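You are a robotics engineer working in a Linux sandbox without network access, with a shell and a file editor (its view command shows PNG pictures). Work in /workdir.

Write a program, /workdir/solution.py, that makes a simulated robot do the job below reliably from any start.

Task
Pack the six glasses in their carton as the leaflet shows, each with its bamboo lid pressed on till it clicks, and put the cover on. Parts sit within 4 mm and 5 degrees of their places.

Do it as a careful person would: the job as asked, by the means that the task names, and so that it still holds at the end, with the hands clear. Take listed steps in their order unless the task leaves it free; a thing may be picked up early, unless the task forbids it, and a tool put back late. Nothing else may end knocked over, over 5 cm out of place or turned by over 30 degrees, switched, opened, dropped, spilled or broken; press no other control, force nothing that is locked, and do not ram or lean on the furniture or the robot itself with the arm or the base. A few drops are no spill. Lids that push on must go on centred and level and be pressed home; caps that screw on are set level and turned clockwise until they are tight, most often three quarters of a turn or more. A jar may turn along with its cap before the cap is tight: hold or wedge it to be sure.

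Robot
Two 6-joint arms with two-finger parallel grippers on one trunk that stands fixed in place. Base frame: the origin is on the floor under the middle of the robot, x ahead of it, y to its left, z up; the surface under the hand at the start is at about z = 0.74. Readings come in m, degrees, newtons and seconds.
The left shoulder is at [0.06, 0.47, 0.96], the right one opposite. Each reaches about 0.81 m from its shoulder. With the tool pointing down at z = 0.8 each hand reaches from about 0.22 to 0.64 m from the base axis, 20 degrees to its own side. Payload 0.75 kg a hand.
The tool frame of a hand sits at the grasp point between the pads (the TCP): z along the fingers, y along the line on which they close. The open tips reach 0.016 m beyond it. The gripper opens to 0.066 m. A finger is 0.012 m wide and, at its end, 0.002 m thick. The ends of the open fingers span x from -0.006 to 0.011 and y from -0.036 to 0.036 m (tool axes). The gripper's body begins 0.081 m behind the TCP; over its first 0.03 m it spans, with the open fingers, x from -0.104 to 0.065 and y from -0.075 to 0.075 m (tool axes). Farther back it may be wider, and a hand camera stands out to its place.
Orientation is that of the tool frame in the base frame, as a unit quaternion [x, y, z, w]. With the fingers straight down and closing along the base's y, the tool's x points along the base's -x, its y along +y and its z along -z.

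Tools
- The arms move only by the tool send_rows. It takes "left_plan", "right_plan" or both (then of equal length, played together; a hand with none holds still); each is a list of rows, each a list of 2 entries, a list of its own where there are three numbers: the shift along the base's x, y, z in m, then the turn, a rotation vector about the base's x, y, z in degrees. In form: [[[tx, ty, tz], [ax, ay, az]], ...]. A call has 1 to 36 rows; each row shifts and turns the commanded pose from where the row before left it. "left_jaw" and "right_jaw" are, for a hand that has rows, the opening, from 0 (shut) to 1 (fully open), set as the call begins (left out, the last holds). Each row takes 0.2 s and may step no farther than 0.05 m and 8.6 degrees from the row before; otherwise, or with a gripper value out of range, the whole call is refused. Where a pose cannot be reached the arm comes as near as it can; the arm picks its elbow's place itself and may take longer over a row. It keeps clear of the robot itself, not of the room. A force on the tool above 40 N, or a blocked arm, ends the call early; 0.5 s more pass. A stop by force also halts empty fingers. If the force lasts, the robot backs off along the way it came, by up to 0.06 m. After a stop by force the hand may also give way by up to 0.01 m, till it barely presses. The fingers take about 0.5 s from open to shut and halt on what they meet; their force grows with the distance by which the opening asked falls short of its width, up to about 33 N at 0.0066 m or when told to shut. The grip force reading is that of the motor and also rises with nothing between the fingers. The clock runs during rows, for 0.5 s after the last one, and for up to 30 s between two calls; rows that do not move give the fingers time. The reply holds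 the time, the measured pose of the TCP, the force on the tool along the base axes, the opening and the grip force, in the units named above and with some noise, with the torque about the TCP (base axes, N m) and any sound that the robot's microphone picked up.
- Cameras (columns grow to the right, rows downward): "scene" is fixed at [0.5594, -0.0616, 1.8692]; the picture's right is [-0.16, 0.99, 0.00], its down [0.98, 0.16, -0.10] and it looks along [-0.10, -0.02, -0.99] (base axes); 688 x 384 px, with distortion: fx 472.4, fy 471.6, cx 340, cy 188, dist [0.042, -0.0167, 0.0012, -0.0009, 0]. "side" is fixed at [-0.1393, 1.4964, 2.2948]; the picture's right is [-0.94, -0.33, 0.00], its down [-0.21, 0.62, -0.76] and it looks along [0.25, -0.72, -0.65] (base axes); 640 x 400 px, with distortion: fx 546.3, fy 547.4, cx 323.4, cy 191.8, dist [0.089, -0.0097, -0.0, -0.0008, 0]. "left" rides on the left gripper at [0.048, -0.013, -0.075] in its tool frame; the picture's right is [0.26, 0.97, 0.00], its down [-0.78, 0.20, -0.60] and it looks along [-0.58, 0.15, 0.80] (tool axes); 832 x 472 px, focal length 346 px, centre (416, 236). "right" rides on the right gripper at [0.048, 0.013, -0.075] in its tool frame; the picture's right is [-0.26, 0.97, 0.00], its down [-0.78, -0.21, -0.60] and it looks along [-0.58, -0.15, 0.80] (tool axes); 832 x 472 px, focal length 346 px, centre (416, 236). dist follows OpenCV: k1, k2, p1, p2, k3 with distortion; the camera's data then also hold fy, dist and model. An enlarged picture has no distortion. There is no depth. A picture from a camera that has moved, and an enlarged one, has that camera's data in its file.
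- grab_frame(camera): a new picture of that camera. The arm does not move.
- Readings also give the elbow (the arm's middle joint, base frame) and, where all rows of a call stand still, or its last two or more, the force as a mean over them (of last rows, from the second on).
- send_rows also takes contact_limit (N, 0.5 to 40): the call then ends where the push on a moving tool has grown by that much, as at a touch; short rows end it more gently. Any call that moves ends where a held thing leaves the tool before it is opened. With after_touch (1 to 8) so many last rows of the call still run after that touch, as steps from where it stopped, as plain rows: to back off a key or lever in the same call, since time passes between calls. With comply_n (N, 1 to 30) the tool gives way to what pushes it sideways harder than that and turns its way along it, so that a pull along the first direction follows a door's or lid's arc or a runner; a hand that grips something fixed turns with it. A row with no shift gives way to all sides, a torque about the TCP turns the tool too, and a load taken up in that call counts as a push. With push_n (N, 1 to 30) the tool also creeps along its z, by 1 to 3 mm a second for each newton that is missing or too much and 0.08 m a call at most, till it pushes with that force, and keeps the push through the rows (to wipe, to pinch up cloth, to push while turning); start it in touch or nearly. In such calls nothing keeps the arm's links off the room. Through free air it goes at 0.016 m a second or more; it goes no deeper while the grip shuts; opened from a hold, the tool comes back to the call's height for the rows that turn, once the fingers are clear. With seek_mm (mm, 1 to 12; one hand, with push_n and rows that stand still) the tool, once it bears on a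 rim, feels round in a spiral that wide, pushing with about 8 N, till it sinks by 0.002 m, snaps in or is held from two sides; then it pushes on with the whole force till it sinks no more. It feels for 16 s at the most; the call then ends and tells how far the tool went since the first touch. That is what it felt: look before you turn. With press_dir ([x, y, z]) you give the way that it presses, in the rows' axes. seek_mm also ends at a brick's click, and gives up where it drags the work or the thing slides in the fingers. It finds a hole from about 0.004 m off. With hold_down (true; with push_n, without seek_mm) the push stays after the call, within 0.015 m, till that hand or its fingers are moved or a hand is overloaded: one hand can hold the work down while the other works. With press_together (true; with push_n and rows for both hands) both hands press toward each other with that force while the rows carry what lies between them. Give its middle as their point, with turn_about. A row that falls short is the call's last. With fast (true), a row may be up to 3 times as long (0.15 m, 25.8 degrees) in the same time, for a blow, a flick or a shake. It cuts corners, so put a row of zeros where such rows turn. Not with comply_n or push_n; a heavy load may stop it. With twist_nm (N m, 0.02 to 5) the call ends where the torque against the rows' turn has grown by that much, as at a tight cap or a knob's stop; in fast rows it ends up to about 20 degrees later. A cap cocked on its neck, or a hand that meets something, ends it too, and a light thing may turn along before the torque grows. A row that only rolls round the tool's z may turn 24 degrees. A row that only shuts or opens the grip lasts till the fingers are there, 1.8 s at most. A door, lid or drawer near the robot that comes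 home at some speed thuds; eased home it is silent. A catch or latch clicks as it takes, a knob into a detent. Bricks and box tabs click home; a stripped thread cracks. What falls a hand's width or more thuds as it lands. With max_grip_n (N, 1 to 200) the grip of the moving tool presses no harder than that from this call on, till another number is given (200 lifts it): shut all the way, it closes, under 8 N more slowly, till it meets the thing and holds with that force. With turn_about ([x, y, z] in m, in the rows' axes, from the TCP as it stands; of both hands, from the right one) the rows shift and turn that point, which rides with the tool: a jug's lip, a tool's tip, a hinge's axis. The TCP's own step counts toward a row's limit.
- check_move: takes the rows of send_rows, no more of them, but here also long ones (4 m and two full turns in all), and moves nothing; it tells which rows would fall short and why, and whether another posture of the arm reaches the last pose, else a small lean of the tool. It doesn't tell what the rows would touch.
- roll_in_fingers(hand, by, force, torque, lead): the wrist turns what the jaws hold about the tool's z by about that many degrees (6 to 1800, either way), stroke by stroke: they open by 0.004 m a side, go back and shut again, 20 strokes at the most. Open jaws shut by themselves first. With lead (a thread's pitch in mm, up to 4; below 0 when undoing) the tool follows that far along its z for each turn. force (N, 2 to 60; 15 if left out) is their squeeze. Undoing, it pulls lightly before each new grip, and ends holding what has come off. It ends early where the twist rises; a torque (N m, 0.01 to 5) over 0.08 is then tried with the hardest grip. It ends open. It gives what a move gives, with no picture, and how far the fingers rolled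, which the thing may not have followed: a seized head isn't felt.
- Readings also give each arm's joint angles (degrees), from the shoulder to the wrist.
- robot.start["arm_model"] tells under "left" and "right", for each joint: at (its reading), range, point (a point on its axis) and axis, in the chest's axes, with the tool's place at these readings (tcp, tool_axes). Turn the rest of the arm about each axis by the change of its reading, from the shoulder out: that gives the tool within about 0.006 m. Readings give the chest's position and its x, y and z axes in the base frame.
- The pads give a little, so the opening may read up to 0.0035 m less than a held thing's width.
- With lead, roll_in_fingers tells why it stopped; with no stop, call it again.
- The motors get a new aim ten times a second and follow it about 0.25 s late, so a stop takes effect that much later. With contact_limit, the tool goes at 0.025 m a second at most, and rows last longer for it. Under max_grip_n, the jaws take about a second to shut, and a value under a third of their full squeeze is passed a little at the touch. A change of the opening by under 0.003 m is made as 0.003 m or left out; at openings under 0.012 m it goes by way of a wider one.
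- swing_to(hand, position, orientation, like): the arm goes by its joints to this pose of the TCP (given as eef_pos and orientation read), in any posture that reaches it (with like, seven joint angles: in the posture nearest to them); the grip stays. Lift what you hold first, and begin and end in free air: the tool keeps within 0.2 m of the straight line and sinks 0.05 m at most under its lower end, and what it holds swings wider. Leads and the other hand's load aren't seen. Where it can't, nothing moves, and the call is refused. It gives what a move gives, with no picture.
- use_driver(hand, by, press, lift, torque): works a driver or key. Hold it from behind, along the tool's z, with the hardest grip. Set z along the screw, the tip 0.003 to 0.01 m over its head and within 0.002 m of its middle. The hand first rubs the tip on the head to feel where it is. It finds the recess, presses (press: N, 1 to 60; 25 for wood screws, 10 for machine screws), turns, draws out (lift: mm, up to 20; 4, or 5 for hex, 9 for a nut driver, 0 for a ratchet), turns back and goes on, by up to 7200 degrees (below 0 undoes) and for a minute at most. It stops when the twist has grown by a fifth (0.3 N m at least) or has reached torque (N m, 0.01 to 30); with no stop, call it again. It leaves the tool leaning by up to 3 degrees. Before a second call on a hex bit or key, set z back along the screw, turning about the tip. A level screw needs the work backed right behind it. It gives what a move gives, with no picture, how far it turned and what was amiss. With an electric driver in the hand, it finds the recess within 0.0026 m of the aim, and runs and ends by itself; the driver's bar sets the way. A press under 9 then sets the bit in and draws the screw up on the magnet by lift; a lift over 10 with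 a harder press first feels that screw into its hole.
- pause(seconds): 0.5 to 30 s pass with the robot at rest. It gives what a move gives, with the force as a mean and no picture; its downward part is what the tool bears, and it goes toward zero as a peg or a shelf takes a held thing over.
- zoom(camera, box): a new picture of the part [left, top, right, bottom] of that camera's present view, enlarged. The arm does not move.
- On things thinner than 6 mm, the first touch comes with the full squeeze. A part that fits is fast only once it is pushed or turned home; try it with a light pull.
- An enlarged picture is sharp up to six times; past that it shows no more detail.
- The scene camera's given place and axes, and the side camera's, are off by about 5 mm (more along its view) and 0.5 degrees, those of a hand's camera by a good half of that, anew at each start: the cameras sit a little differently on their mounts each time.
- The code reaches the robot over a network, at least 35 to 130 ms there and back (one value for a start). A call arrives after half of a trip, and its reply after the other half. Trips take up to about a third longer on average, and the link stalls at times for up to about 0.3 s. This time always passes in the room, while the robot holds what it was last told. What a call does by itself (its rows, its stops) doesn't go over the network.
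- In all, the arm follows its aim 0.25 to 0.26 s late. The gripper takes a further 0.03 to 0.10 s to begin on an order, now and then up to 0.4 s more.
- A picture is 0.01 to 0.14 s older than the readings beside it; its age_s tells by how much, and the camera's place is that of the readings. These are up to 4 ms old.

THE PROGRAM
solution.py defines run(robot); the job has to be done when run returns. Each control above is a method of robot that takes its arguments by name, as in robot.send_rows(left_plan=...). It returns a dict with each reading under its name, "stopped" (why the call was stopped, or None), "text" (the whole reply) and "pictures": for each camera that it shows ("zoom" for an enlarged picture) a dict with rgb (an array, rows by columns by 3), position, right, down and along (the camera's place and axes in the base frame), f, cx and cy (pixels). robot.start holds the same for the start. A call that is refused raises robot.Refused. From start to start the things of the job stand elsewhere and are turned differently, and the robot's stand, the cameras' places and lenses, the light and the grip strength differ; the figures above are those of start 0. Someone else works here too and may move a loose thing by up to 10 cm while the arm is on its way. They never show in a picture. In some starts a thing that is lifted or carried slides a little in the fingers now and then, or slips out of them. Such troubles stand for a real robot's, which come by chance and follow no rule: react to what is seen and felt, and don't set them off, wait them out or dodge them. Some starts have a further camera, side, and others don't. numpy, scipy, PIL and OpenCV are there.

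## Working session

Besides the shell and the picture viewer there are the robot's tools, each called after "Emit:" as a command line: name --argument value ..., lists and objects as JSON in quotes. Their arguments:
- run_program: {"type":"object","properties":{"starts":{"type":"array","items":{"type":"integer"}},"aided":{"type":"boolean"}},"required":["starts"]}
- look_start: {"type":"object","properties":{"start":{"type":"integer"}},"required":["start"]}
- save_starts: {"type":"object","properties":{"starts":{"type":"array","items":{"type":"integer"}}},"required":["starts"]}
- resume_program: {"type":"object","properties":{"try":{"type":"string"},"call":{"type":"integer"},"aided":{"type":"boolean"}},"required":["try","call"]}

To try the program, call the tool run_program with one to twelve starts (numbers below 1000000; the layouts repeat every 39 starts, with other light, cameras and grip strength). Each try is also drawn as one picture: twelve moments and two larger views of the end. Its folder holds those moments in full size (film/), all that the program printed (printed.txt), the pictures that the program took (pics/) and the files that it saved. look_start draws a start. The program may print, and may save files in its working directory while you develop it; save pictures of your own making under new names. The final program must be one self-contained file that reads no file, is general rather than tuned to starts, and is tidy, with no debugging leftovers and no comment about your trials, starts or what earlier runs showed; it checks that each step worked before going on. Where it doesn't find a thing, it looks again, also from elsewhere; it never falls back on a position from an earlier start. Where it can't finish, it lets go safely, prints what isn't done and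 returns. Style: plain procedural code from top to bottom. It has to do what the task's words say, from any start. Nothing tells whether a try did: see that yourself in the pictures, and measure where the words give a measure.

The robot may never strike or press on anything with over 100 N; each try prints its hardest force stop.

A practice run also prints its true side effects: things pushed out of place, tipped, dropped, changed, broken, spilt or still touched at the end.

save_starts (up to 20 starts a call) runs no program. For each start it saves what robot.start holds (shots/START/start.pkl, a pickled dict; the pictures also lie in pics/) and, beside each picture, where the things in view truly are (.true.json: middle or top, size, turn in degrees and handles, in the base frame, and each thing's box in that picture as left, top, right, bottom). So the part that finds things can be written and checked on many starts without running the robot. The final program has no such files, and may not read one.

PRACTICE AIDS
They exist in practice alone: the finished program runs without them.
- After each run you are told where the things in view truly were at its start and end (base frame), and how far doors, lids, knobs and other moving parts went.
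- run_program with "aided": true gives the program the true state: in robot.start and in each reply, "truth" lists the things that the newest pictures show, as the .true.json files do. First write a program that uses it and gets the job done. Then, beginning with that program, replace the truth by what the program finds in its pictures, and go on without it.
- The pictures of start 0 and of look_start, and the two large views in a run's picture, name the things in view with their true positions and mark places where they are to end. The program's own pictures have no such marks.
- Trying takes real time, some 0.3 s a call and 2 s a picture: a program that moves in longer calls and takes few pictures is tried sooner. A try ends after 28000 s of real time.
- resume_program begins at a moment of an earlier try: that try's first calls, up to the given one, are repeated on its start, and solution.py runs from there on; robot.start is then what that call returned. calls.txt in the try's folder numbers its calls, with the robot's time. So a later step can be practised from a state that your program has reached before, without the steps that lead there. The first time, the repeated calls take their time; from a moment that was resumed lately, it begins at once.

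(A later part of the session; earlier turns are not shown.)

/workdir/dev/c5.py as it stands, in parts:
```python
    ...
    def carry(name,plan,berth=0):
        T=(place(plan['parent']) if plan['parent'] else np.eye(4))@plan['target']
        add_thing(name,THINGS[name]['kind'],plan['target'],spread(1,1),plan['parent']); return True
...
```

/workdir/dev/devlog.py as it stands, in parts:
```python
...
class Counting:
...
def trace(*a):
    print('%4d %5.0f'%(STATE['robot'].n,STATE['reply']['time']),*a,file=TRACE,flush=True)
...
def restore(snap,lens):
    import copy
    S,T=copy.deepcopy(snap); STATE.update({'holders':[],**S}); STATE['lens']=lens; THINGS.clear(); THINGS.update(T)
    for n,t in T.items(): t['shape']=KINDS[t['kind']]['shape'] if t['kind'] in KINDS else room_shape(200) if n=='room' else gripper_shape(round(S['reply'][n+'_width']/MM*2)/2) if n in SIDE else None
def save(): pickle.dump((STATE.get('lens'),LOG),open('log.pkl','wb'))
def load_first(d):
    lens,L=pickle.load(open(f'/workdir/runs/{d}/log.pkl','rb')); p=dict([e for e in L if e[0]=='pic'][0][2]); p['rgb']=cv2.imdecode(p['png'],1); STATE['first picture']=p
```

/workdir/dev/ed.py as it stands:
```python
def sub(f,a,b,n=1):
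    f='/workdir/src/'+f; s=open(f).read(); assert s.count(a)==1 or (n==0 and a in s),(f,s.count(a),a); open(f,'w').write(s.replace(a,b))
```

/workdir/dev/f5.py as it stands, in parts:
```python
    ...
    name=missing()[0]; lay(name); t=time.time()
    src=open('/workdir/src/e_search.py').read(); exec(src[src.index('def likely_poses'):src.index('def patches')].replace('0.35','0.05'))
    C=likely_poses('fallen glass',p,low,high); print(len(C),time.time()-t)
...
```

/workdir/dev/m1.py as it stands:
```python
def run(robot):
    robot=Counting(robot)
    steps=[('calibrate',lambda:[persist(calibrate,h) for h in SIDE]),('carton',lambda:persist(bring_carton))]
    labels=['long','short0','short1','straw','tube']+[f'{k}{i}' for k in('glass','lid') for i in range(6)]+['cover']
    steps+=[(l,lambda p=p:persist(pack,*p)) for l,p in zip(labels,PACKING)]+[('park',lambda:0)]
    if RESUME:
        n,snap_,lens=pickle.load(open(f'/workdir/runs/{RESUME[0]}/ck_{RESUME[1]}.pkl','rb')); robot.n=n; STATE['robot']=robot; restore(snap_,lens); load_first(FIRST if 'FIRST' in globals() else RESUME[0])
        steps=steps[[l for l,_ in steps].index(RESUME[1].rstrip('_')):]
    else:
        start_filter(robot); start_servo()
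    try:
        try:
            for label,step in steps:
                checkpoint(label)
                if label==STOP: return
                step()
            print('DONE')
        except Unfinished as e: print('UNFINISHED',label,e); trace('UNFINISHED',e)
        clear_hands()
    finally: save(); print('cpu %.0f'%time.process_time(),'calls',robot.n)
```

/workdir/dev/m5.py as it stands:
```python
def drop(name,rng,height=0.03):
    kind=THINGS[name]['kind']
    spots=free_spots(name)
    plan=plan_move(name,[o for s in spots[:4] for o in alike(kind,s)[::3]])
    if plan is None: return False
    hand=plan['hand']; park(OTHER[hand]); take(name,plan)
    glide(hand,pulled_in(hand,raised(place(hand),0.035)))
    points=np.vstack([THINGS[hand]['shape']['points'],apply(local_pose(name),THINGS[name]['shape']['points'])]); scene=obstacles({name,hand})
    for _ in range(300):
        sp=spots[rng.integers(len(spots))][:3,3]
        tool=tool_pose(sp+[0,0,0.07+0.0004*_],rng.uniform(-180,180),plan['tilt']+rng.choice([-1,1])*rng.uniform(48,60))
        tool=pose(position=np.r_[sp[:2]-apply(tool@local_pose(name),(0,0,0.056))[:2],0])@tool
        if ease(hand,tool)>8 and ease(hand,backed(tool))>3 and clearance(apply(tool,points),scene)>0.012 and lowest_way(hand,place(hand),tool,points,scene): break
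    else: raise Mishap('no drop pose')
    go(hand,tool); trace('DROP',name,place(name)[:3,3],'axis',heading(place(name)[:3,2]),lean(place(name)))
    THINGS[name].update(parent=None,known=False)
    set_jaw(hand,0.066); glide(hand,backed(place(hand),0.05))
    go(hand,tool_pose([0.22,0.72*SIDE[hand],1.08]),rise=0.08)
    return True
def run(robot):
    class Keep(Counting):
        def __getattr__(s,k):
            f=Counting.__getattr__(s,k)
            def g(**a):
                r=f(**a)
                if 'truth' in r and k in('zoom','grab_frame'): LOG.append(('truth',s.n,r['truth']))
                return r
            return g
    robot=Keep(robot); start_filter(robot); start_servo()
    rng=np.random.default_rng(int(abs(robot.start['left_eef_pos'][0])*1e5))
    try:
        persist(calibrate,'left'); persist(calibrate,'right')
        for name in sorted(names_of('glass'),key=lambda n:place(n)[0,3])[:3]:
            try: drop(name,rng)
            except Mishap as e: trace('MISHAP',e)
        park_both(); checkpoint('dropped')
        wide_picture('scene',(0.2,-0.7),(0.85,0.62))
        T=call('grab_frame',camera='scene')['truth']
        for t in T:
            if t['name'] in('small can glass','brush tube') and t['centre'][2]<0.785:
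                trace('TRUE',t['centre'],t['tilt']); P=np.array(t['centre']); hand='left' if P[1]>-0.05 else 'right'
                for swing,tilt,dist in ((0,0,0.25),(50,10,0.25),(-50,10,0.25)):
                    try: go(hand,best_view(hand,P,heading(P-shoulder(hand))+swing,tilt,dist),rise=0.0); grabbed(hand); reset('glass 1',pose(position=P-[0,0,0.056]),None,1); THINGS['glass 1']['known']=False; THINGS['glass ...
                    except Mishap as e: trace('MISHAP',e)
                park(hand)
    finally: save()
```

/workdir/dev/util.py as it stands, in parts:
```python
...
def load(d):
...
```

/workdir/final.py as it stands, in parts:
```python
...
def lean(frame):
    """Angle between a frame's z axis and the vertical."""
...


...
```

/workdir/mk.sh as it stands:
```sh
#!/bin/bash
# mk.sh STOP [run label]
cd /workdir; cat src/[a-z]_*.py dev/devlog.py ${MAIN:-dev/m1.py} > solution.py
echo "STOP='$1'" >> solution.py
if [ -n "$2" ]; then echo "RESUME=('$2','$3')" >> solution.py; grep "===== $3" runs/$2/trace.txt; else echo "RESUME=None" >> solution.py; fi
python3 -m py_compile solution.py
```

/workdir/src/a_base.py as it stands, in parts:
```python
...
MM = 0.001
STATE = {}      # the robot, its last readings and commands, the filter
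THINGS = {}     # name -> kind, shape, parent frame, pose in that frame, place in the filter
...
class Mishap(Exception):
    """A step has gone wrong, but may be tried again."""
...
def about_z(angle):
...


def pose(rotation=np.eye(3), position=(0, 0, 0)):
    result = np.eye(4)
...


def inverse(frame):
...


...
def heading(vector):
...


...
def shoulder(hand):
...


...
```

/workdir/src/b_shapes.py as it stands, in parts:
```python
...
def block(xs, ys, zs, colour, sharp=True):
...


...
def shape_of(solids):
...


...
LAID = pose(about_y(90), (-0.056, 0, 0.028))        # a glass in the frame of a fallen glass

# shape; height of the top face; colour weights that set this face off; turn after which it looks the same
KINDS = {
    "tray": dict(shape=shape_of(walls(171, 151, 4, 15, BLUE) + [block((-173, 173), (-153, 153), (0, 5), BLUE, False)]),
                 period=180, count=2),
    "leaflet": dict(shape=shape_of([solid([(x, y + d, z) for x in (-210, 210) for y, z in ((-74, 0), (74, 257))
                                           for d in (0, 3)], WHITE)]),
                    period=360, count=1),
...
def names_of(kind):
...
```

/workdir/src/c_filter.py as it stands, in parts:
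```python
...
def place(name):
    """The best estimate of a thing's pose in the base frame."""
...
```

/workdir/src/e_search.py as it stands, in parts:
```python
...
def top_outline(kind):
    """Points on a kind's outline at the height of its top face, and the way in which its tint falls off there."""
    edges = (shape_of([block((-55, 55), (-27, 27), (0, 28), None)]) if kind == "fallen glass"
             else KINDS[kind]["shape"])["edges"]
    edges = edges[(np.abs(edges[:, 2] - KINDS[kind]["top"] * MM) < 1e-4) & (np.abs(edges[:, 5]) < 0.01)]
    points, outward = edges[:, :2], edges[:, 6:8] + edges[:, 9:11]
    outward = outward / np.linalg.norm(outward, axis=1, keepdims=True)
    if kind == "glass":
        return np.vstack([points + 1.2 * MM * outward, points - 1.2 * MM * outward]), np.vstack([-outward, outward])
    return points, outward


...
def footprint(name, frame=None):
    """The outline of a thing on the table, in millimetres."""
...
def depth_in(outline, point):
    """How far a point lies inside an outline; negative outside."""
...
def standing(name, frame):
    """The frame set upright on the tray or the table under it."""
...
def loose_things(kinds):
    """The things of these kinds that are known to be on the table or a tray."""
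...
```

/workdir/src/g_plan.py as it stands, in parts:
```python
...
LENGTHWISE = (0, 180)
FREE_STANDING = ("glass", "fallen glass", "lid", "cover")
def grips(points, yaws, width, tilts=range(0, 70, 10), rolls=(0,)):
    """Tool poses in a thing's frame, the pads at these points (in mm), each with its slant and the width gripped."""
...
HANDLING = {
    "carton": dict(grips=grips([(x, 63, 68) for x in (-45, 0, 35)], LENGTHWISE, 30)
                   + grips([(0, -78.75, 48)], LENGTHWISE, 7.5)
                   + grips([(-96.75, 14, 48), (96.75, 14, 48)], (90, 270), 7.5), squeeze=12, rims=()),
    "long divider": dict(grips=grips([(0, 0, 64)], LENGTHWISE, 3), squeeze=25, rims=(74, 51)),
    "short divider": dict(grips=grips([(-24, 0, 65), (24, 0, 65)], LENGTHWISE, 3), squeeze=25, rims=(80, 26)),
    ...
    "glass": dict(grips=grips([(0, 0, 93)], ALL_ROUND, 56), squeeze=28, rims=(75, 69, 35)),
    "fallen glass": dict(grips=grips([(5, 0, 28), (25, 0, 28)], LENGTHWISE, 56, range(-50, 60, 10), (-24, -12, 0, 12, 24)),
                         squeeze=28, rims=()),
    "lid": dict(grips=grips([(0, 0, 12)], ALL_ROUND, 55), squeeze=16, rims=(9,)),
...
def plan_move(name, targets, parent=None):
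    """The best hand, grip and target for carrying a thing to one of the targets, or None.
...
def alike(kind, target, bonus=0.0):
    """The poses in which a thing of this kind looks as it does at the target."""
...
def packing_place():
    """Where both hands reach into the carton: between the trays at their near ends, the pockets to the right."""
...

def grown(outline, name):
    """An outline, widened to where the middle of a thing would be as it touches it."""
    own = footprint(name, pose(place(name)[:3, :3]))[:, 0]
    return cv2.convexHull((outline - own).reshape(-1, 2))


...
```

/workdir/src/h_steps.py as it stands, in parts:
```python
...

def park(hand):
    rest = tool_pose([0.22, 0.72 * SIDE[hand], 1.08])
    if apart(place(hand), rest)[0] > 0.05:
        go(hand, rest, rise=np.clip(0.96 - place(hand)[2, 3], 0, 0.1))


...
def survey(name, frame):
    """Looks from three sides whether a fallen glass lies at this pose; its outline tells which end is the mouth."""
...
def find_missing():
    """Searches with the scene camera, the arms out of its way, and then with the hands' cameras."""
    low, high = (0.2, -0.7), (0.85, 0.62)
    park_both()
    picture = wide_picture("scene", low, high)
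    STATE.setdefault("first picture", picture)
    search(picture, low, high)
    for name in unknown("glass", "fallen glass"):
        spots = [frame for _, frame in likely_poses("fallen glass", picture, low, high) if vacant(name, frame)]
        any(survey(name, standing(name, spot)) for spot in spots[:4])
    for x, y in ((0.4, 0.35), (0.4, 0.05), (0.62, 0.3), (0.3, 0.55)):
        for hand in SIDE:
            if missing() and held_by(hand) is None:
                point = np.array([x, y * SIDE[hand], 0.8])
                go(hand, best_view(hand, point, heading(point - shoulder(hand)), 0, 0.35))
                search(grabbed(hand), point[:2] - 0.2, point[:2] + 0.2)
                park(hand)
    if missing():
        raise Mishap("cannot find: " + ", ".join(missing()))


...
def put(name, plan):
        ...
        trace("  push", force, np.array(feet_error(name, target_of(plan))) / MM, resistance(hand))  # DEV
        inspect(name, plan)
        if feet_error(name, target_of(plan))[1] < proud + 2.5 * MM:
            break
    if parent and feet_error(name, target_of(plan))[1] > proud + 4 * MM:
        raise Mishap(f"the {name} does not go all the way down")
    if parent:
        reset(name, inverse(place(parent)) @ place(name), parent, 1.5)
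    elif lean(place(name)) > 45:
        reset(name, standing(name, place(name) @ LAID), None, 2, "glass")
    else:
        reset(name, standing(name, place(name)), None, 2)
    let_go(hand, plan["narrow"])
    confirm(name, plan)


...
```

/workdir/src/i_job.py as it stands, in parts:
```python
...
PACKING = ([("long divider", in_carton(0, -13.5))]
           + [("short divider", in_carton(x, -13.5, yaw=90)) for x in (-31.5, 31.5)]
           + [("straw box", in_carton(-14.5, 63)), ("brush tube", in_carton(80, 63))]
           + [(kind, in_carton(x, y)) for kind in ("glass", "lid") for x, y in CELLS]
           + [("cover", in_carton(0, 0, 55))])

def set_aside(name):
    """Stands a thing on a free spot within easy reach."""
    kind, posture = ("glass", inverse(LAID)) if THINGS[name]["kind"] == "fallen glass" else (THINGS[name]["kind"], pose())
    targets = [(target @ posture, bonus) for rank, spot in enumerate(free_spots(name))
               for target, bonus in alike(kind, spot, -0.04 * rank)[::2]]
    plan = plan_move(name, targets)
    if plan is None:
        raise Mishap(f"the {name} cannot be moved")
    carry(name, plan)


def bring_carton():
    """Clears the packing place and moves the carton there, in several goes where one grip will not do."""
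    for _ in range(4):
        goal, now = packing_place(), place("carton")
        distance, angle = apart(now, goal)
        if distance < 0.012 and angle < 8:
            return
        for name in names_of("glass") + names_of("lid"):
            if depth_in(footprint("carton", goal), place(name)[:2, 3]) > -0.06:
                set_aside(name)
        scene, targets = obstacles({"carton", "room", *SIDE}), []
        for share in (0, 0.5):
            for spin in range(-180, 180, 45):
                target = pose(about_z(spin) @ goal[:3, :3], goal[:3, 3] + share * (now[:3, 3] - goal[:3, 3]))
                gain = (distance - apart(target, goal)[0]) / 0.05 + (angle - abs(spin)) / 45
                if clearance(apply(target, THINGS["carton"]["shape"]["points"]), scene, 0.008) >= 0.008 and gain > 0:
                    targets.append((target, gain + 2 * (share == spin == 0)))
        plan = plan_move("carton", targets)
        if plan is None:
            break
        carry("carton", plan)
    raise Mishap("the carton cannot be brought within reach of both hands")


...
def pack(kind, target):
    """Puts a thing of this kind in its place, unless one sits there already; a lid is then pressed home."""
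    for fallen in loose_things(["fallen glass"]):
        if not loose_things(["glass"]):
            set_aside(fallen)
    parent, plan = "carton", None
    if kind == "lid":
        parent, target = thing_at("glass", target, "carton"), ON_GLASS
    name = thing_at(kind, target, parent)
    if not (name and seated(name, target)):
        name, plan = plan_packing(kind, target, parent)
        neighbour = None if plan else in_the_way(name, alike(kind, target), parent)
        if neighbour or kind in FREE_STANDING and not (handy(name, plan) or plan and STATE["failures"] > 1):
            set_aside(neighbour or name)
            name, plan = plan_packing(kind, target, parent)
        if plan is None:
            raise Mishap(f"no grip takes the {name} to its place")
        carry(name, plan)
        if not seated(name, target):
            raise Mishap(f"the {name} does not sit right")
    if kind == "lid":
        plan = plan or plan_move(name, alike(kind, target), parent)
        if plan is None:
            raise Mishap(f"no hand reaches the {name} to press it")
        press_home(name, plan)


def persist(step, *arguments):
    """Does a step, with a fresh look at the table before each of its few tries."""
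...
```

```bash
cd /workdir/dev && python3 - <<'E'
from ed import sub
s=open('/workdir/src/g_plan.py').read()
a=s[s.index('def grown'):]
sub('g_plan.py',a,'''def grown(outline, own):
    """An outline, widened to where the middle of a thing with the outline own would be as it touches it."""
    return cv2.convexHull((outline - own[:, 0]).reshape(-1, 2))


def free_spots(name, posture):
    """The best few places within easy reach for a thing in this posture. Between the things there is table for sure."""
    frame, own = place(name), footprint(name, posture)
    corners = cv2.approxPolyDP(own, 3, True)[:, 0] * MM
    trays = [footprint(tray) for tray in names_of("tray")]
    others = [footprint(other) for other in loose_things(("leaflet", *HANDLING)) if other != name]
    area = cv2.convexHull(np.vstack(trays + others + [footprint(name)]))
    keep_off = [(grown(other, own), 0.008) for other in others + STATE["holders"]]
    keep_off.append((grown(footprint("carton", packing_place()), own), 0.03))
    grounds = [(tray, keep_off) for tray in trays] + [(area, keep_off + [(grown(tray, own), 0) for tray in trays])]
    spots = []
    for spot in np.mgrid[0.2:0.8:0.015, -0.7:0.7:0.015].reshape(2, -1).T:
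        space = max(min(*(depth_in(ground, spot + corner) for corner in corners),
                        *(-depth_in(outline, spot) - extra for outline, extra in taken)) for ground, taken in grounds)
        stretch = np.linalg.norm(shoulder("left" if frame[1, 3] > 0 else "right")[:2] - spot)
        way = np.linalg.norm(frame[:2, 3] - spot)
        if space > 0.012 and way > 0.025:
            spots.append((min(space, 0.035) - 0.02 * way - 0.15 * abs(stretch - 0.42), tuple(spot)))
    chosen = []
    for _, spot in sorted(spots, reverse=True):
        if len(chosen) < 10 and all(np.hypot(*np.subtract(spot, other)) > 0.03 for other in chosen):
            chosen.append(spot)
    return [standing(name, pose(position=(*spot, 0))) for spot in chosen]


def in_the_way(name, targets, parent):
    """A loose neighbour without which there would be a grip for a thing, or None."""
    own = footprint(name, pose(place(name)[:3, :3]))
    for other in loose_things(FREE_STANDING):
        if other != name and depth_in(grown(footprint(other), own), place(name)[:2, 3]) > -0.04:
            THINGS[other]["known"] = False
            plan = plan_move(name, targets, parent)
            THINGS[other]["known"] = True
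            if plan:
                return other
    return None
''')
s=open('/workdir/src/i_job.py').read()
a=s[s.index('def set_aside'):s.index('def bring_carton')]
sub('i_job.py',a,'''def aside(name, kind, posture, bonus=0.0):
    """Targets on the free spots for a thing that, in this posture, looks like one of this kind."""
    return [(target @ posture, worth) for rank, spot in enumerate(free_spots(name, posture))
            for target, worth in alike(kind, spot, bonus - 0.04 * rank)[::2]]


def set_aside(name):
    """Moves a thing to a free spot within easy reach. A fallen glass is stood up there if a grip allows it."""
    kind = THINGS[name]["kind"]
    plan = (kind == "fallen glass" and plan_move(name, aside(name, "glass", inverse(LAID)))
            or plan_move(name, aside(name, kind, pose(about_z(heading(place(name)[:3, 0]))))))
    if plan is None:
        raise Mishap(f"the {name} cannot be moved")
    carry(name, plan)


def stand_up():
    """Once no upright glass is left to take, stands a fallen one up, in several goes where one grip will not do."""
    for _ in range(3):
        if loose_things(["fallen glass"]) and not loose_things(["glass"]):
            set_aside(loose_things(["fallen glass"])[0])


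''')
sub('i_job.py','def aside(name, kind, posture, bonus=0.0):','def aside(name, kind, posture):')
sub('i_job.py','''    return [(target @ posture, worth) for rank, spot in enumerate(free_spots(name, posture))
            for target, worth in alike(kind, spot, bonus - 0.04 * rank)[::2]]''','''    return [(target @ posture, bonus) for rank, spot in enumerate(free_spots(name, posture))
            for target, bonus in alike(kind, spot, -0.04 * rank)[::2]]''')
sub('i_job.py','''    for fallen in loose_things(["fallen glass"]):
        if not loose_things(["glass"]):
            set_aside(fallen)
''','''    stand_up()
''')
E
cat c5.py | head -40; python3 c5.py 0 1 2 3 4 5 6 7 2>&1 | tail -12 | cut -c1-200
```

```text
from c4 import *
import c4
def setup(s):
    st,T,F=world(s)
    L=np.array([t['centre'][:2] for t in T if 'lid' in t['name']]); G=np.array([t['centre'][:2] for t in T if 'glass' in t['name']])
    ontray=[t for t in T if t['foot_top_z'][0]>0.744]
    Gt=np.array([t['centre'][:2] for t in ontray if 'glass' in t['name']])@F[:2,:2]
    c=np.array([Gt[:,0].min()-0.043,(Gt[:,1].min()+Gt[:,1].max())/2])
    add_thing('tray 2','tray',pose(F,F@[*c,0.74]),spread(1,1))
    n=len(L)
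    for y in (-0.095,0,0.095):
        if n<6: n+=1; add_thing(f'lid {n}','lid',pose(F,F@[c[0]-0.126,c[1]+y,0.745]),spread(1,1))
    add_thing('leaflet','leaflet',pose(F@about_z(-90),F@[c[0]+0.29,c[1]-0.36,0.74]),spread(1,1))
    return missing()
if __name__=='__main__':
    import lib
    G=lib.__dict__
    OUT=[]
    G['press_home']=lambda *a:True
    def carry(name,plan,berth=0):
        T=(place(plan['parent']) if plan['parent'] else np.eye(4))@plan['target']
        add_thing(name,THINGS[name]['kind'],plan['target'],spread(1,1),plan['parent']); return True
    G['carry']=carry; G['park_both']=lambda:0; G['check_things']=lambda:0
    G['trace']=lambda *a: OUT.append(a[1][:2]+a[2][0].upper()+str(a[4])+'/'+a[5][6:9] if a[0]=='plan' else str(a))
    for s in map(int,sys.argv[1:]):
        OUT.clear(); t=time.time(); m=setup(s); start_servo()
        try:
            persist(bring_carton); OUT.append('|')
            for p in PACKING: persist(pack,*p)
        except Unfinished as e: OUT.append('FAIL '+str(e))
        print(s,m or '',packing_place()[:2,3].round(2),'%.0fs'%(time.time()-t),*OUT,flush=True)
0  [ 0.35 -0.08] 5s caR0.0/6.5 | loR0.0/1.8 shR0.0/1.7 shR10.0/1.7 stR0.0/1.8 brR0.0/1.8 glL30.0/0.7 glL30.0/0.7 glL10.0/1.1 glL20.0/0.4 glL30.0/0.7 glL50.0/-0. glL50.0/-0. glL10.0/1.3 liR10.0/0.5 liL
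1  [ 0.36 -0.05] 4s caR0.0/8.3 | loR0.0/1.7 shR10.0/1.7 shR10.0/1.8 stR0.0/1.8 brR0.0/1.8 glL30.0/0.7 glL30.0/0.7 glL0.0/1.3 glL10.0/0.7 glL20.0/0.7 glL20.0/1.2 liL20.0/0.4 liL10.0/0.5 liL0.0/0.6 liL1
2  [0.32 0.01] 6s liL0.0/1.0 caR10.0/11. | loR10.0/1.7 shR10.0/1.7 shR10.0/1.7 stR0.0/1.7 brR0.0/1.8 glL10.0/1.1 glL30.0/0.6 glL0.0/1.3 glL0.0/1.3 glL20.0/0.7 glL30.0/0.5 liL10.0/0.5 liL0.0/0.6 liL10.
3  [0.35 0.01] 4s caL10.0/8.8 | loR20.0/1.5 shR10.0/1.7 shR10.0/1.7 stR0.0/1.7 brR0.0/1.8 glL10.0/1.1 glL30.0/0.6 glL0.0/1.3 glL0.0/1.3 glL20.0/0.7 glL20.0/0.9 liL10.0/0.5 liL0.0/0.6 liL0.0/0.6 liL0.0
4  [0.35 0.01] 4s caR0.0/7.3 | loR20.0/1.6 shR10.0/1.7 shR10.0/1.7 stR0.0/1.7 brR0.0/1.8 glL10.0/1.1 glL30.0/0.6 glL0.0/1.3 glL10.0/1.2 glL20.0/0.7 glL20.0/0.8 liL10.0/0.5 liL0.0/0.6 liL0.0/0.6 liL0.0
5  [ 0.41 -0.08] 5s liL10.0/0.8 caR10.0/9.1 | loR0.0/1.7 shR10.0/1.7 shR10.0/1.8 stR0.0/1.7 brR0.0/1.8 glL40.0/0.4 glL30.0/0.6 glL20.0/0.9 glL30.0/0.1 glL30.0/0.6 glL50.0/-0. glL50.0/-0. glL10.0/1.2 l
6  [ 0.45 -0.07] 4s caR0.0/4.7 caR0.0/7.1 | loR10.0/1.6 shR20.0/1.6 shR10.0/1.7 stR10.0/1.7 brR0.0/1.8 glL40.0/0.1 glL40.0/0.6 glL20.0/0.9 glL30.0/0.0 glL40.0/0.4 glL30.0/0.7 glL40.0/0.2 glL40.0/0.6 g
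7  [0.35 0.01] 4s caR0.0/6.8 | loR20.0/1.6 shR10.0/1.7 shR10.0/1.7 stR0.0/1.7 brR0.0/1.8 glL10.0/1.1 glL30.0/0.6 glL0.0/1.3 glL0.0/1.3 glL20.0/0.7 glL20.0/1.2 liL10.0/0.5 liL0.0/0.6 liL0.0/0.6 liL0.0/
```

```bash
cd /workdir && python3 - <<'E'
s=open('dev/m5.py').read(); s=s[:s.index('def run(robot)')]
s=s.replace("spots=free_spots(name)\n","spots=free_spots(name,pose())\n")
s+='''def run(robot):
    d=[d for d in CASES if abs(pickle.load(open(f'/workdir/runs/{d}/ck_glass4.pkl','rb'))[1][0]['reply']['time']-robot.start['time'])<0.5][0]
    n,snap_,lens=pickle.load(open(f'/workdir/runs/{d}/ck_glass4.pkl','rb')); robot=Counting(robot,n); STATE['robot']=robot; restore(snap_,lens); load_first(d)
    rng=np.random.default_rng(n)
    try:
        STATE['failures']=0
        for name in loose_things(['glass']):
            try: drop(name,rng)
            except Mishap as e: trace('MISHAP',e)
        for p in PACKING[9:11]: persist(pack,*p)
        print('DONE')
    except Unfinished as e: print('UNFINISHED',e)
    finally: save()
CASES=['033_start133','033_start134','033_start136','033_start143']
'''
open('dev/m7.py','w').write(s)
E
MAIN=dev/m7.py ./mk.sh none; grep "= glass4" runs/033_start{133,134,136,143}/trace.txt
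```

```text
runs/033_start133/trace.txt: 529   655 ===== glass4
runs/033_start134/trace.txt: 553   773 ===== glass4
runs/033_start136/trace.txt: 502   649 ===== glass4
runs/033_start143/trace.txt: 526   755 ===== glass4
```

Emit:
resume_program --try "033_start133" --call 529

```text
start 133: the program ran to its end; ended at 1689 s after 418 calls; force stops 0; side effects: six glass broken; picture: runs/041_start133/film.png
truly, at the start (base frame, m): six-cell carton middle [0.466, -0.07, 0.779], turned -21.0 degrees; small can glass middle [0.464, 0.339, 0.801], turned 90.0 degrees; small can glass middle [0.464, 0.244, 0.801], turned 130.0 degrees; small can glass middle [0.464, 0.149, 0.801], turned 170.0 degrees; small can glass middle [0.55, 0.339, 0.801], turned -150.0 degrees; small can glass middle [0.55, 0.244, 0.801], turned -110.0 degrees; small can glass middle [0.736, 0.246, 0.796], turned -32.0 degrees; long divider middle [0.385, -0.335, 0.785], turned -90.0 degrees; short divider middle [0.347, -0.335, 0.785], turned -90.0 degrees; short divider middle [0.309, -0.335, 0.785], turned -90.0 degrees; straw box middle [0.51, -0.482, 0.795], turned 0.0 degrees; brush tube middle [0.35, -0.475, 0.801], turned 90.0 degrees; carton cover middle [0.51, -0.33, 0.796], turned -90.0 degrees; small bamboo lid middle [0.378, 0.338, 0.753], turned 90.0 degrees; small bamboo lid middle [0.378, 0.244, 0.753], turned 145.0 degrees; small bamboo lid middle [0.378, 0.149, 0.753], turned -160.0 degrees
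truly, at the end (base frame, m): six-cell carton middle [0.353, -0.019, 0.779], turned 179.0 degrees; small can glass middle [0.352, -0.038, 0.8], turned 120.0 degrees; small can glass middle [0.416, -0.038, 0.8], turned 160.0 degrees; small can glass middle [0.353, 0.028, 0.8], turned 140.0 degrees; small can glass middle [0.431, 0.307, 0.773], turned -5.0 degrees; small can glass middle [0.417, 0.025, 0.8], turned 145.0 degrees; small can glass middle [-7.891, 5.452, -60.0], turned -12.0 degrees; long divider middle [0.353, -0.005, 0.784], turned -1.0 degrees; short divider middle [0.321, -0.005, 0.784], turned 90.0 degrees; short divider middle [0.384, -0.005, 0.784], turned 89.0 degrees; straw box middle [0.366, -0.081, 0.794], turned 179.0 degrees; brush tube middle [0.271, -0.081, 0.8], turned -90.0 degrees; carton cover middle [0.51, -0.33, 0.796], turned -90.0 degrees; small bamboo lid middle [0.378, 0.339, 0.753], turned 90.0 degrees; small bamboo lid middle [0.378, 0.243, 0.753], turned 145.0 degrees; small bamboo lid middle [0.378, 0.149, 0.753], turned -160.0 degrees
UNFINISHED cannot find: glass 5
```

Emit:
resume_program --try "033_start134" --call 553

```text
start 134: the program ran to its end; ended at 1147 s after 197 calls; force stops 0; side effects: none; picture: runs/042_start134/film.png
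truly, at the start (base frame, m): six-cell carton middle [0.506, -0.06, 0.779], turned -161.0 degrees; small can glass middle [0.479, 0.336, 0.801], turned 91.0 degrees; small can glass middle [0.459, 0.242, 0.801], turned 143.0 degrees; small can glass middle [0.482, 0.146, 0.801], turned 171.0 degrees; small can glass middle [0.565, 0.337, 0.801], turned -149.0 degrees; small can glass middle [0.676, 0.218, 0.796], turned 175.0 degrees; small can glass middle [0.568, 0.147, 0.801], turned -69.0 degrees; long divider middle [0.39, -0.323, 0.785], turned -91.0 degrees; short divider middle [0.352, -0.323, 0.785], turned -91.0 degrees; short divider middle [0.314, -0.322, 0.785], turned -91.0 degrees; straw box middle [0.513, -0.472, 0.795], turned -1.0 degrees; brush tube middle [0.353, -0.463, 0.801], turned 89.0 degrees; carton cover middle [0.515, -0.32, 0.796], turned -91.0 degrees; small bamboo lid middle [0.393, 0.334, 0.753], turned 91.0 degrees; small bamboo lid middle [0.316, 0.003, 0.748], turned 156.0 degrees; small bamboo lid middle [0.396, 0.144, 0.753], turned -159.0 degrees
truly, at the end (base frame, m): six-cell carton middle [0.365, -0.028, 0.779], turned 179.0 degrees; small can glass middle [0.365, -0.044, 0.8], turned -28.0 degrees; small can glass middle [0.428, -0.046, 0.8], turned -171.0 degrees; small can glass middle [0.365, 0.017, 0.8], turned 81.0 degrees; small can glass middle [0.43, 0.017, 0.8], turned -179.0 degrees; small can glass middle [0.302, 0.018, 0.8], turned -34.0 degrees; small can glass middle [0.301, -0.042, 0.8], turned -56.0 degrees; long divider middle [0.365, -0.014, 0.784], turned -1.0 degrees; short divider middle [0.334, -0.014, 0.784], turned 90.0 degrees; short divider middle [0.397, -0.014, 0.784], turned 90.0 degrees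; straw box middle [0.378, -0.09, 0.794], turned 179.0 degrees; brush tube middle [0.285, -0.089, 0.8], turned -91.0 degrees; carton cover middle [0.515, -0.32, 0.796], turned -91.0 degrees; small bamboo lid middle [0.393, 0.334, 0.753], turned 91.0 degrees; small bamboo lid middle [0.55, 0.239, 0.753], turned -174.0 degrees; small bamboo lid middle [0.396, 0.144, 0.753], turned -159.0 degrees
DONE
```

Emit:
resume_program --try "033_start136" --call 502

```text
start 136: the program ran to its end; ended at 939 s after 176 calls; force stops 0; side effects: none; picture: runs/043_start136/film.png
truly, at the start (base frame, m): six-cell carton middle [0.496, -0.106, 0.779], turned 173.0 degrees; small can glass middle [0.468, 0.285, 0.801], turned 91.0 degrees; small can glass middle [0.469, 0.19, 0.801], turned 131.0 degrees; small can glass middle [0.47, 0.095, 0.801], turned 171.0 degrees; small can glass middle [0.554, 0.285, 0.801], turned -149.0 degrees; small can glass middle [0.734, 0.153, 0.796], turned 9.0 degrees; small can glass middle [0.562, 0.139, 0.801], turned -179.0 degrees; long divider middle [0.385, -0.385, 0.785], turned -90.0 degrees; short divider middle [0.347, -0.385, 0.785], turned -90.0 degrees; short divider middle [0.309, -0.385, 0.785], turned -90.0 degrees; straw box middle [0.51, -0.532, 0.795], turned 0.0 degrees; brush tube middle [0.35, -0.525, 0.801], turned 90.0 degrees; carton cover middle [0.51, -0.38, 0.796], turned -90.0 degrees; small bamboo lid middle [0.382, 0.284, 0.753], turned 91.0 degrees; small bamboo lid middle [0.383, 0.189, 0.753], turned 146.0 degrees; small bamboo lid middle [0.384, 0.094, 0.753], turned -159.0 degrees
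truly, at the end (base frame, m): six-cell carton middle [0.354, -0.076, 0.779], turned -180.0 degrees; small can glass middle [0.353, -0.032, 0.8], turned 136.0 degrees; small can glass middle [0.354, -0.094, 0.8], turned 70.0 degrees; small can glass middle [0.418, -0.096, 0.8], turned 125.0 degrees; small can glass middle [0.418, -0.03, 0.8], turned 165.0 degrees; small can glass middle [0.292, -0.033, 0.8], turned -39.0 degrees; small can glass middle [0.29, -0.094, 0.8], turned -21.0 degrees; long divider middle [0.354, -0.063, 0.784], turned 0.0 degrees; short divider middle [0.322, -0.063, 0.784], turned 90.0 degrees; short divider middle [0.385, -0.062, 0.784], turned 91.0 degrees; straw box middle [0.367, -0.139, 0.794], turned 0.0 degrees; brush tube middle [0.273, -0.139, 0.8], turned -76.0 degrees; carton cover middle [0.51, -0.38, 0.796], turned -90.0 degrees; small bamboo lid middle [0.382, 0.284, 0.753], turned 91.0 degrees; small bamboo lid middle [0.383, 0.189, 0.753], turned 146.0 degrees; small bamboo lid middle [0.384, 0.094, 0.753], turned -159.0 degrees
DONE
```

Emit:
resume_program --try "033_start143" --call 526

```text
start 143: the program ran to its end; ended at 1156 s after 218 calls; force stops 0; side effects: none; picture: runs/044_start143/film.png
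truly, at the start (base frame, m): six-cell carton middle [0.486, -0.076, 0.779], turned -10.0 degrees; small can glass middle [0.525, 0.313, 0.801], turned 88.0 degrees; small can glass middle [0.523, 0.218, 0.801], turned 128.0 degrees; small can glass middle [0.52, 0.123, 0.801], turned 168.0 degrees; small can glass middle [0.611, 0.31, 0.801], turned -152.0 degrees; small can glass middle [0.609, 0.215, 0.801], turned -112.0 degrees; small can glass middle [0.606, 0.121, 0.801], turned -72.0 degrees; long divider middle [0.437, -0.326, 0.785], turned -93.0 degrees; short divider middle [0.399, -0.324, 0.785], turned -93.0 degrees; short divider middle [0.361, -0.322, 0.785], turned -93.0 degrees; straw box middle [0.554, -0.478, 0.795], turned -3.0 degrees; brush tube middle [0.395, -0.464, 0.801], turned 87.0 degrees; carton cover middle [0.562, -0.327, 0.796], turned -93.0 degrees; small bamboo lid middle [0.439, 0.315, 0.753], turned 88.0 degrees; small bamboo lid middle [0.437, 0.22, 0.753], turned 143.0 degrees; small bamboo lid middle [0.434, 0.125, 0.753], turned -162.0 degrees
truly, at the end (base frame, m): six-cell carton middle [0.407, -0.048, 0.779], turned 177.0 degrees; small can glass middle [0.41, -0.004, 0.8], turned 71.0 degrees; small can glass middle [0.407, -0.065, 0.8], turned 66.0 degrees; small can glass middle [0.469, -0.068, 0.8], turned 106.0 degrees; small can glass middle [0.344, -0.063, 0.8], turned 92.0 degrees; small can glass middle [0.346, -0.001, 0.8], turned 68.0 degrees; small can glass middle [0.471, -0.006, 0.8], turned -74.0 degrees; long divider middle [0.407, -0.035, 0.784], turned -3.0 degrees; short divider middle [0.376, -0.034, 0.784], turned 87.0 degrees; short divider middle [0.44, -0.037, 0.784], turned 87.0 degrees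; straw box middle [0.417, -0.112, 0.794], turned 177.0 degrees; brush tube middle [0.323, -0.108, 0.8], turned -95.0 degrees; carton cover middle [0.562, -0.327, 0.796], turned -93.0 degrees; small bamboo lid middle [0.439, 0.315, 0.753], turned 88.0 degrees; small bamboo lid middle [0.427, 0.219, 0.753], turned 144.0 degrees; small bamboo lid middle [0.434, 0.125, 0.753], turned -162.0 degrees
DONE
```

```bash
cd /workdir; for r in 041_start133 042_start134 043_start136 044_start143; do echo == $r; grep -E "DROP|survey|plan|MISHAP|STOPPED|SOUND" runs/$r/trace.txt | cut -c1-130 | head -18; done
```

```text
== 041_start133
 529   655 plan glass 4 left tilt 0.0 score 1.82 yaw -150 to -105
 540   688 DROP glass 4 [0.48 0.23 0.78] axis 84.02167049354038 55.775117508007725
 543   699 plan glass 5 left tilt 40.0 score 0.38 yaw -15 to -105
 553   721 DROP glass 5 [0.45 0.35 0.78] axis -24.41731891615875 54.05339019166805
 555   722 SOUND send_rows crash
 574   752 survey glass 4 [0.43 0.31 0.77] [0.75 0.64]
 581   775 survey glass 5 [ 0.51 -0.49  0.77] [0.36 0.37]
 588   793 survey glass 5 [ 0.49 -0.49  0.77] [0.29 0.3 ]
 595   811 survey glass 5 [ 0.52 -0.49  0.77] [0.34 0.34]
 602   831 survey glass 5 [ 0.22 -0.    0.77] [0.4  0.42]
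 627   910 MISHAP cannot find: glass 5
 645   930 survey glass 5 [ 0.51 -0.49  0.77] [0.36 0.32]
 652   947 survey glass 5 [ 0.49 -0.49  0.77] [0.31 0.33]
 659   965 survey glass 5 [ 0.52 -0.49  0.77] [0.3  0.35]
 666   985 survey glass 5 [ 0.21 -0.04  0.77] [0.45 0.46]
 691  1064 MISHAP cannot find: glass 5
 709  1084 survey glass 5 [ 0.51 -0.49  0.77] [0.31 0.38]
 716  1102 survey glass 5 [ 0.49 -0.49  0.77] [0.31 0.33]
== 042_start134
 553   773 plan glass 3 left tilt 20.0 score 1.66 yaw -30 to 60
 563   800 DROP glass 3 [0.46 0.28 0.78] axis -133.993910167801 59.051276642723614
 566   811 plan glass 6 left tilt 30.0 score 1.27 yaw -15 to -105
 578   839 DROP glass 6 [0.54 0.38 0.79] axis -116.5813809232114 59.025064159070396
 599   873 survey glass 3 [0.39 0.25 0.77] [0.64 0.8 ]
 606   896 survey glass 6 [0.51 0.32 0.77] [0.63 0.79]
 607   902 plan glass 3 left tilt 10.0 score 1.63 yaw -141 to 30
 630   958 plan glass 3 left tilt 20.0 score 0.76 yaw -105 to -45
 679  1018 plan glass 6 left tilt 15.620499351813308 score 1.66 yaw -117 to 42
 702  1079 plan glass 6 left tilt 10.0 score 1.30 yaw -150 to -45
== 043_start136
 502   649 plan glass 1 left tilt 50.0 score -0.30 yaw -30 to -75
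 513   678 DROP glass 1 [0.56 0.31 0.79] axis -112.09802397264733 59.66111807718153
 516   689 plan glass 2 left tilt 20.0 score 1.64 yaw -45 to -90
 530   720 DROP glass 2 [0.56 0.25 0.79] axis -172.6437113324633 59.144754607563186
 552   756 survey glass 2 [0.56 0.3  0.77] [0.68 0.83]
 553   762 plan glass 1 left tilt 30.0 score 0.72 yaw 30 to -46
 609   830 plan glass 2 left tilt 10.0 score 1.71 yaw -138 to -90
 630   877 plan glass 2 left tilt 10.0 score 1.26 yaw -91 to -46
== 044_start143
 526   755 plan glass 4 left tilt 20.0 score 1.64 yaw -15 to 30
 537   788 DROP glass 4 [0.59 0.23 0.78] axis -174.73428219070388 54.651441482385955
 541   803 plan glass 6 left tilt 10.0 score 1.73 yaw -15 to -15
 552   830 DROP glass 6 [0.62 0.26 0.78] axis -163.50894825165244 51.709341695510105
 574   867 survey glass 4 [0.55 0.25 0.77] [0.58 0.7 ]
 581   892 survey glass 6 [0.53 0.12 0.77] [0.58 0.72]
 582   899 plan glass 4 left tilt 20.0 score 1.57 yaw -165 to -90
 604   944 plan glass 4 left tilt 20.0 score 0.79 yaw 30 to -48
 674  1033 plan glass 6 left tilt 20.0 score 1.61 yaw -174 to 30
 695  1085 plan glass 6 left tilt 10.0 score 1.30 yaw -30 to -48
```

```bash
cd /workdir/dev && python3 - <<'E'
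from ed import sub
sub('h_steps.py','''        any(survey(name, standing(name, spot)) for spot in spots[:4])
''','''        for spot in spots[:4]:
            if not THINGS[name]["known"]:
                survey(name, standing(name, spot))
''')
sub('h_steps.py','''    park(hand)
    return THINGS[name]["known"]
''','''    park(hand)
''')
sub('h_steps.py','''    elif lean(place(name)) > 45:
''','''    elif THINGS[name]["kind"] == "fallen glass" and lean(place(name)) > 45:        # it has been stood up
''')
sub('h_steps.py','''    """Searches with the scene camera, the arms out of its way, and then with the hands' cameras."""''',
'''    """Searches with the scene camera, the arms out of its way, and then with the hands' cameras.

    A glass that does not stand anywhere may have slipped from the fingers and lie on its side.
    """''')
sub('g_plan.py','''    "fallen glass": dict(grips=grips([(5, 0, 28), (25, 0, 28)], LENGTHWISE, 56, range(-50, 60, 10), (-24, -12, 0, 12, 24)),
                         squeeze=28, rims=()),''','''    "fallen glass": dict(grips=grips([(5, 0, 28), (25, 0, 28)], LENGTHWISE, 56,
                                     tilts=range(-50, 60, 10), rolls=range(-24, 25, 12)), squeeze=28, rims=()),''')
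sub('b_shapes.py','''# shape; height of the top face; colour weights that set this face off; turn after which it looks the same
''','''# shape; height of the top face; colour weights that set this face off; turn after which it looks the same; number
''')
sub('e_search.py','''    """Points on a kind's outline at the height of its top face, and the way in which its tint falls off there."""
    edges = (shape_of([block((-55, 55), (-27, 27), (0, 28), None)]) if kind == "fallen glass"
             else KINDS[kind]["shape"])["edges"]
''','''    """Points on a kind's outline at the height of its top face, and the way in which its tint falls off there."""
    edges = KINDS[kind]["shape"]["edges"]
    if kind == "fallen glass":      # from above it is an oblong, at the height of its axis
        edges = block((-55, 55), (-27, 27), (0, KINDS[kind]["top"]), None)["samples"]
''')
E
cd .. && ./fin.sh && python3 -m pyflakes final.py 2>/dev/null; grep -n -E "trace|note\(|DEV" final.py; cp final.py solution.py; cp -r src src_old7; diff <(cat src_old6/[a-z]_*.py) <(cat src/[a-z]_*.py) | grep -c '^[<>]'
```

```text
1838 final.py
264
```

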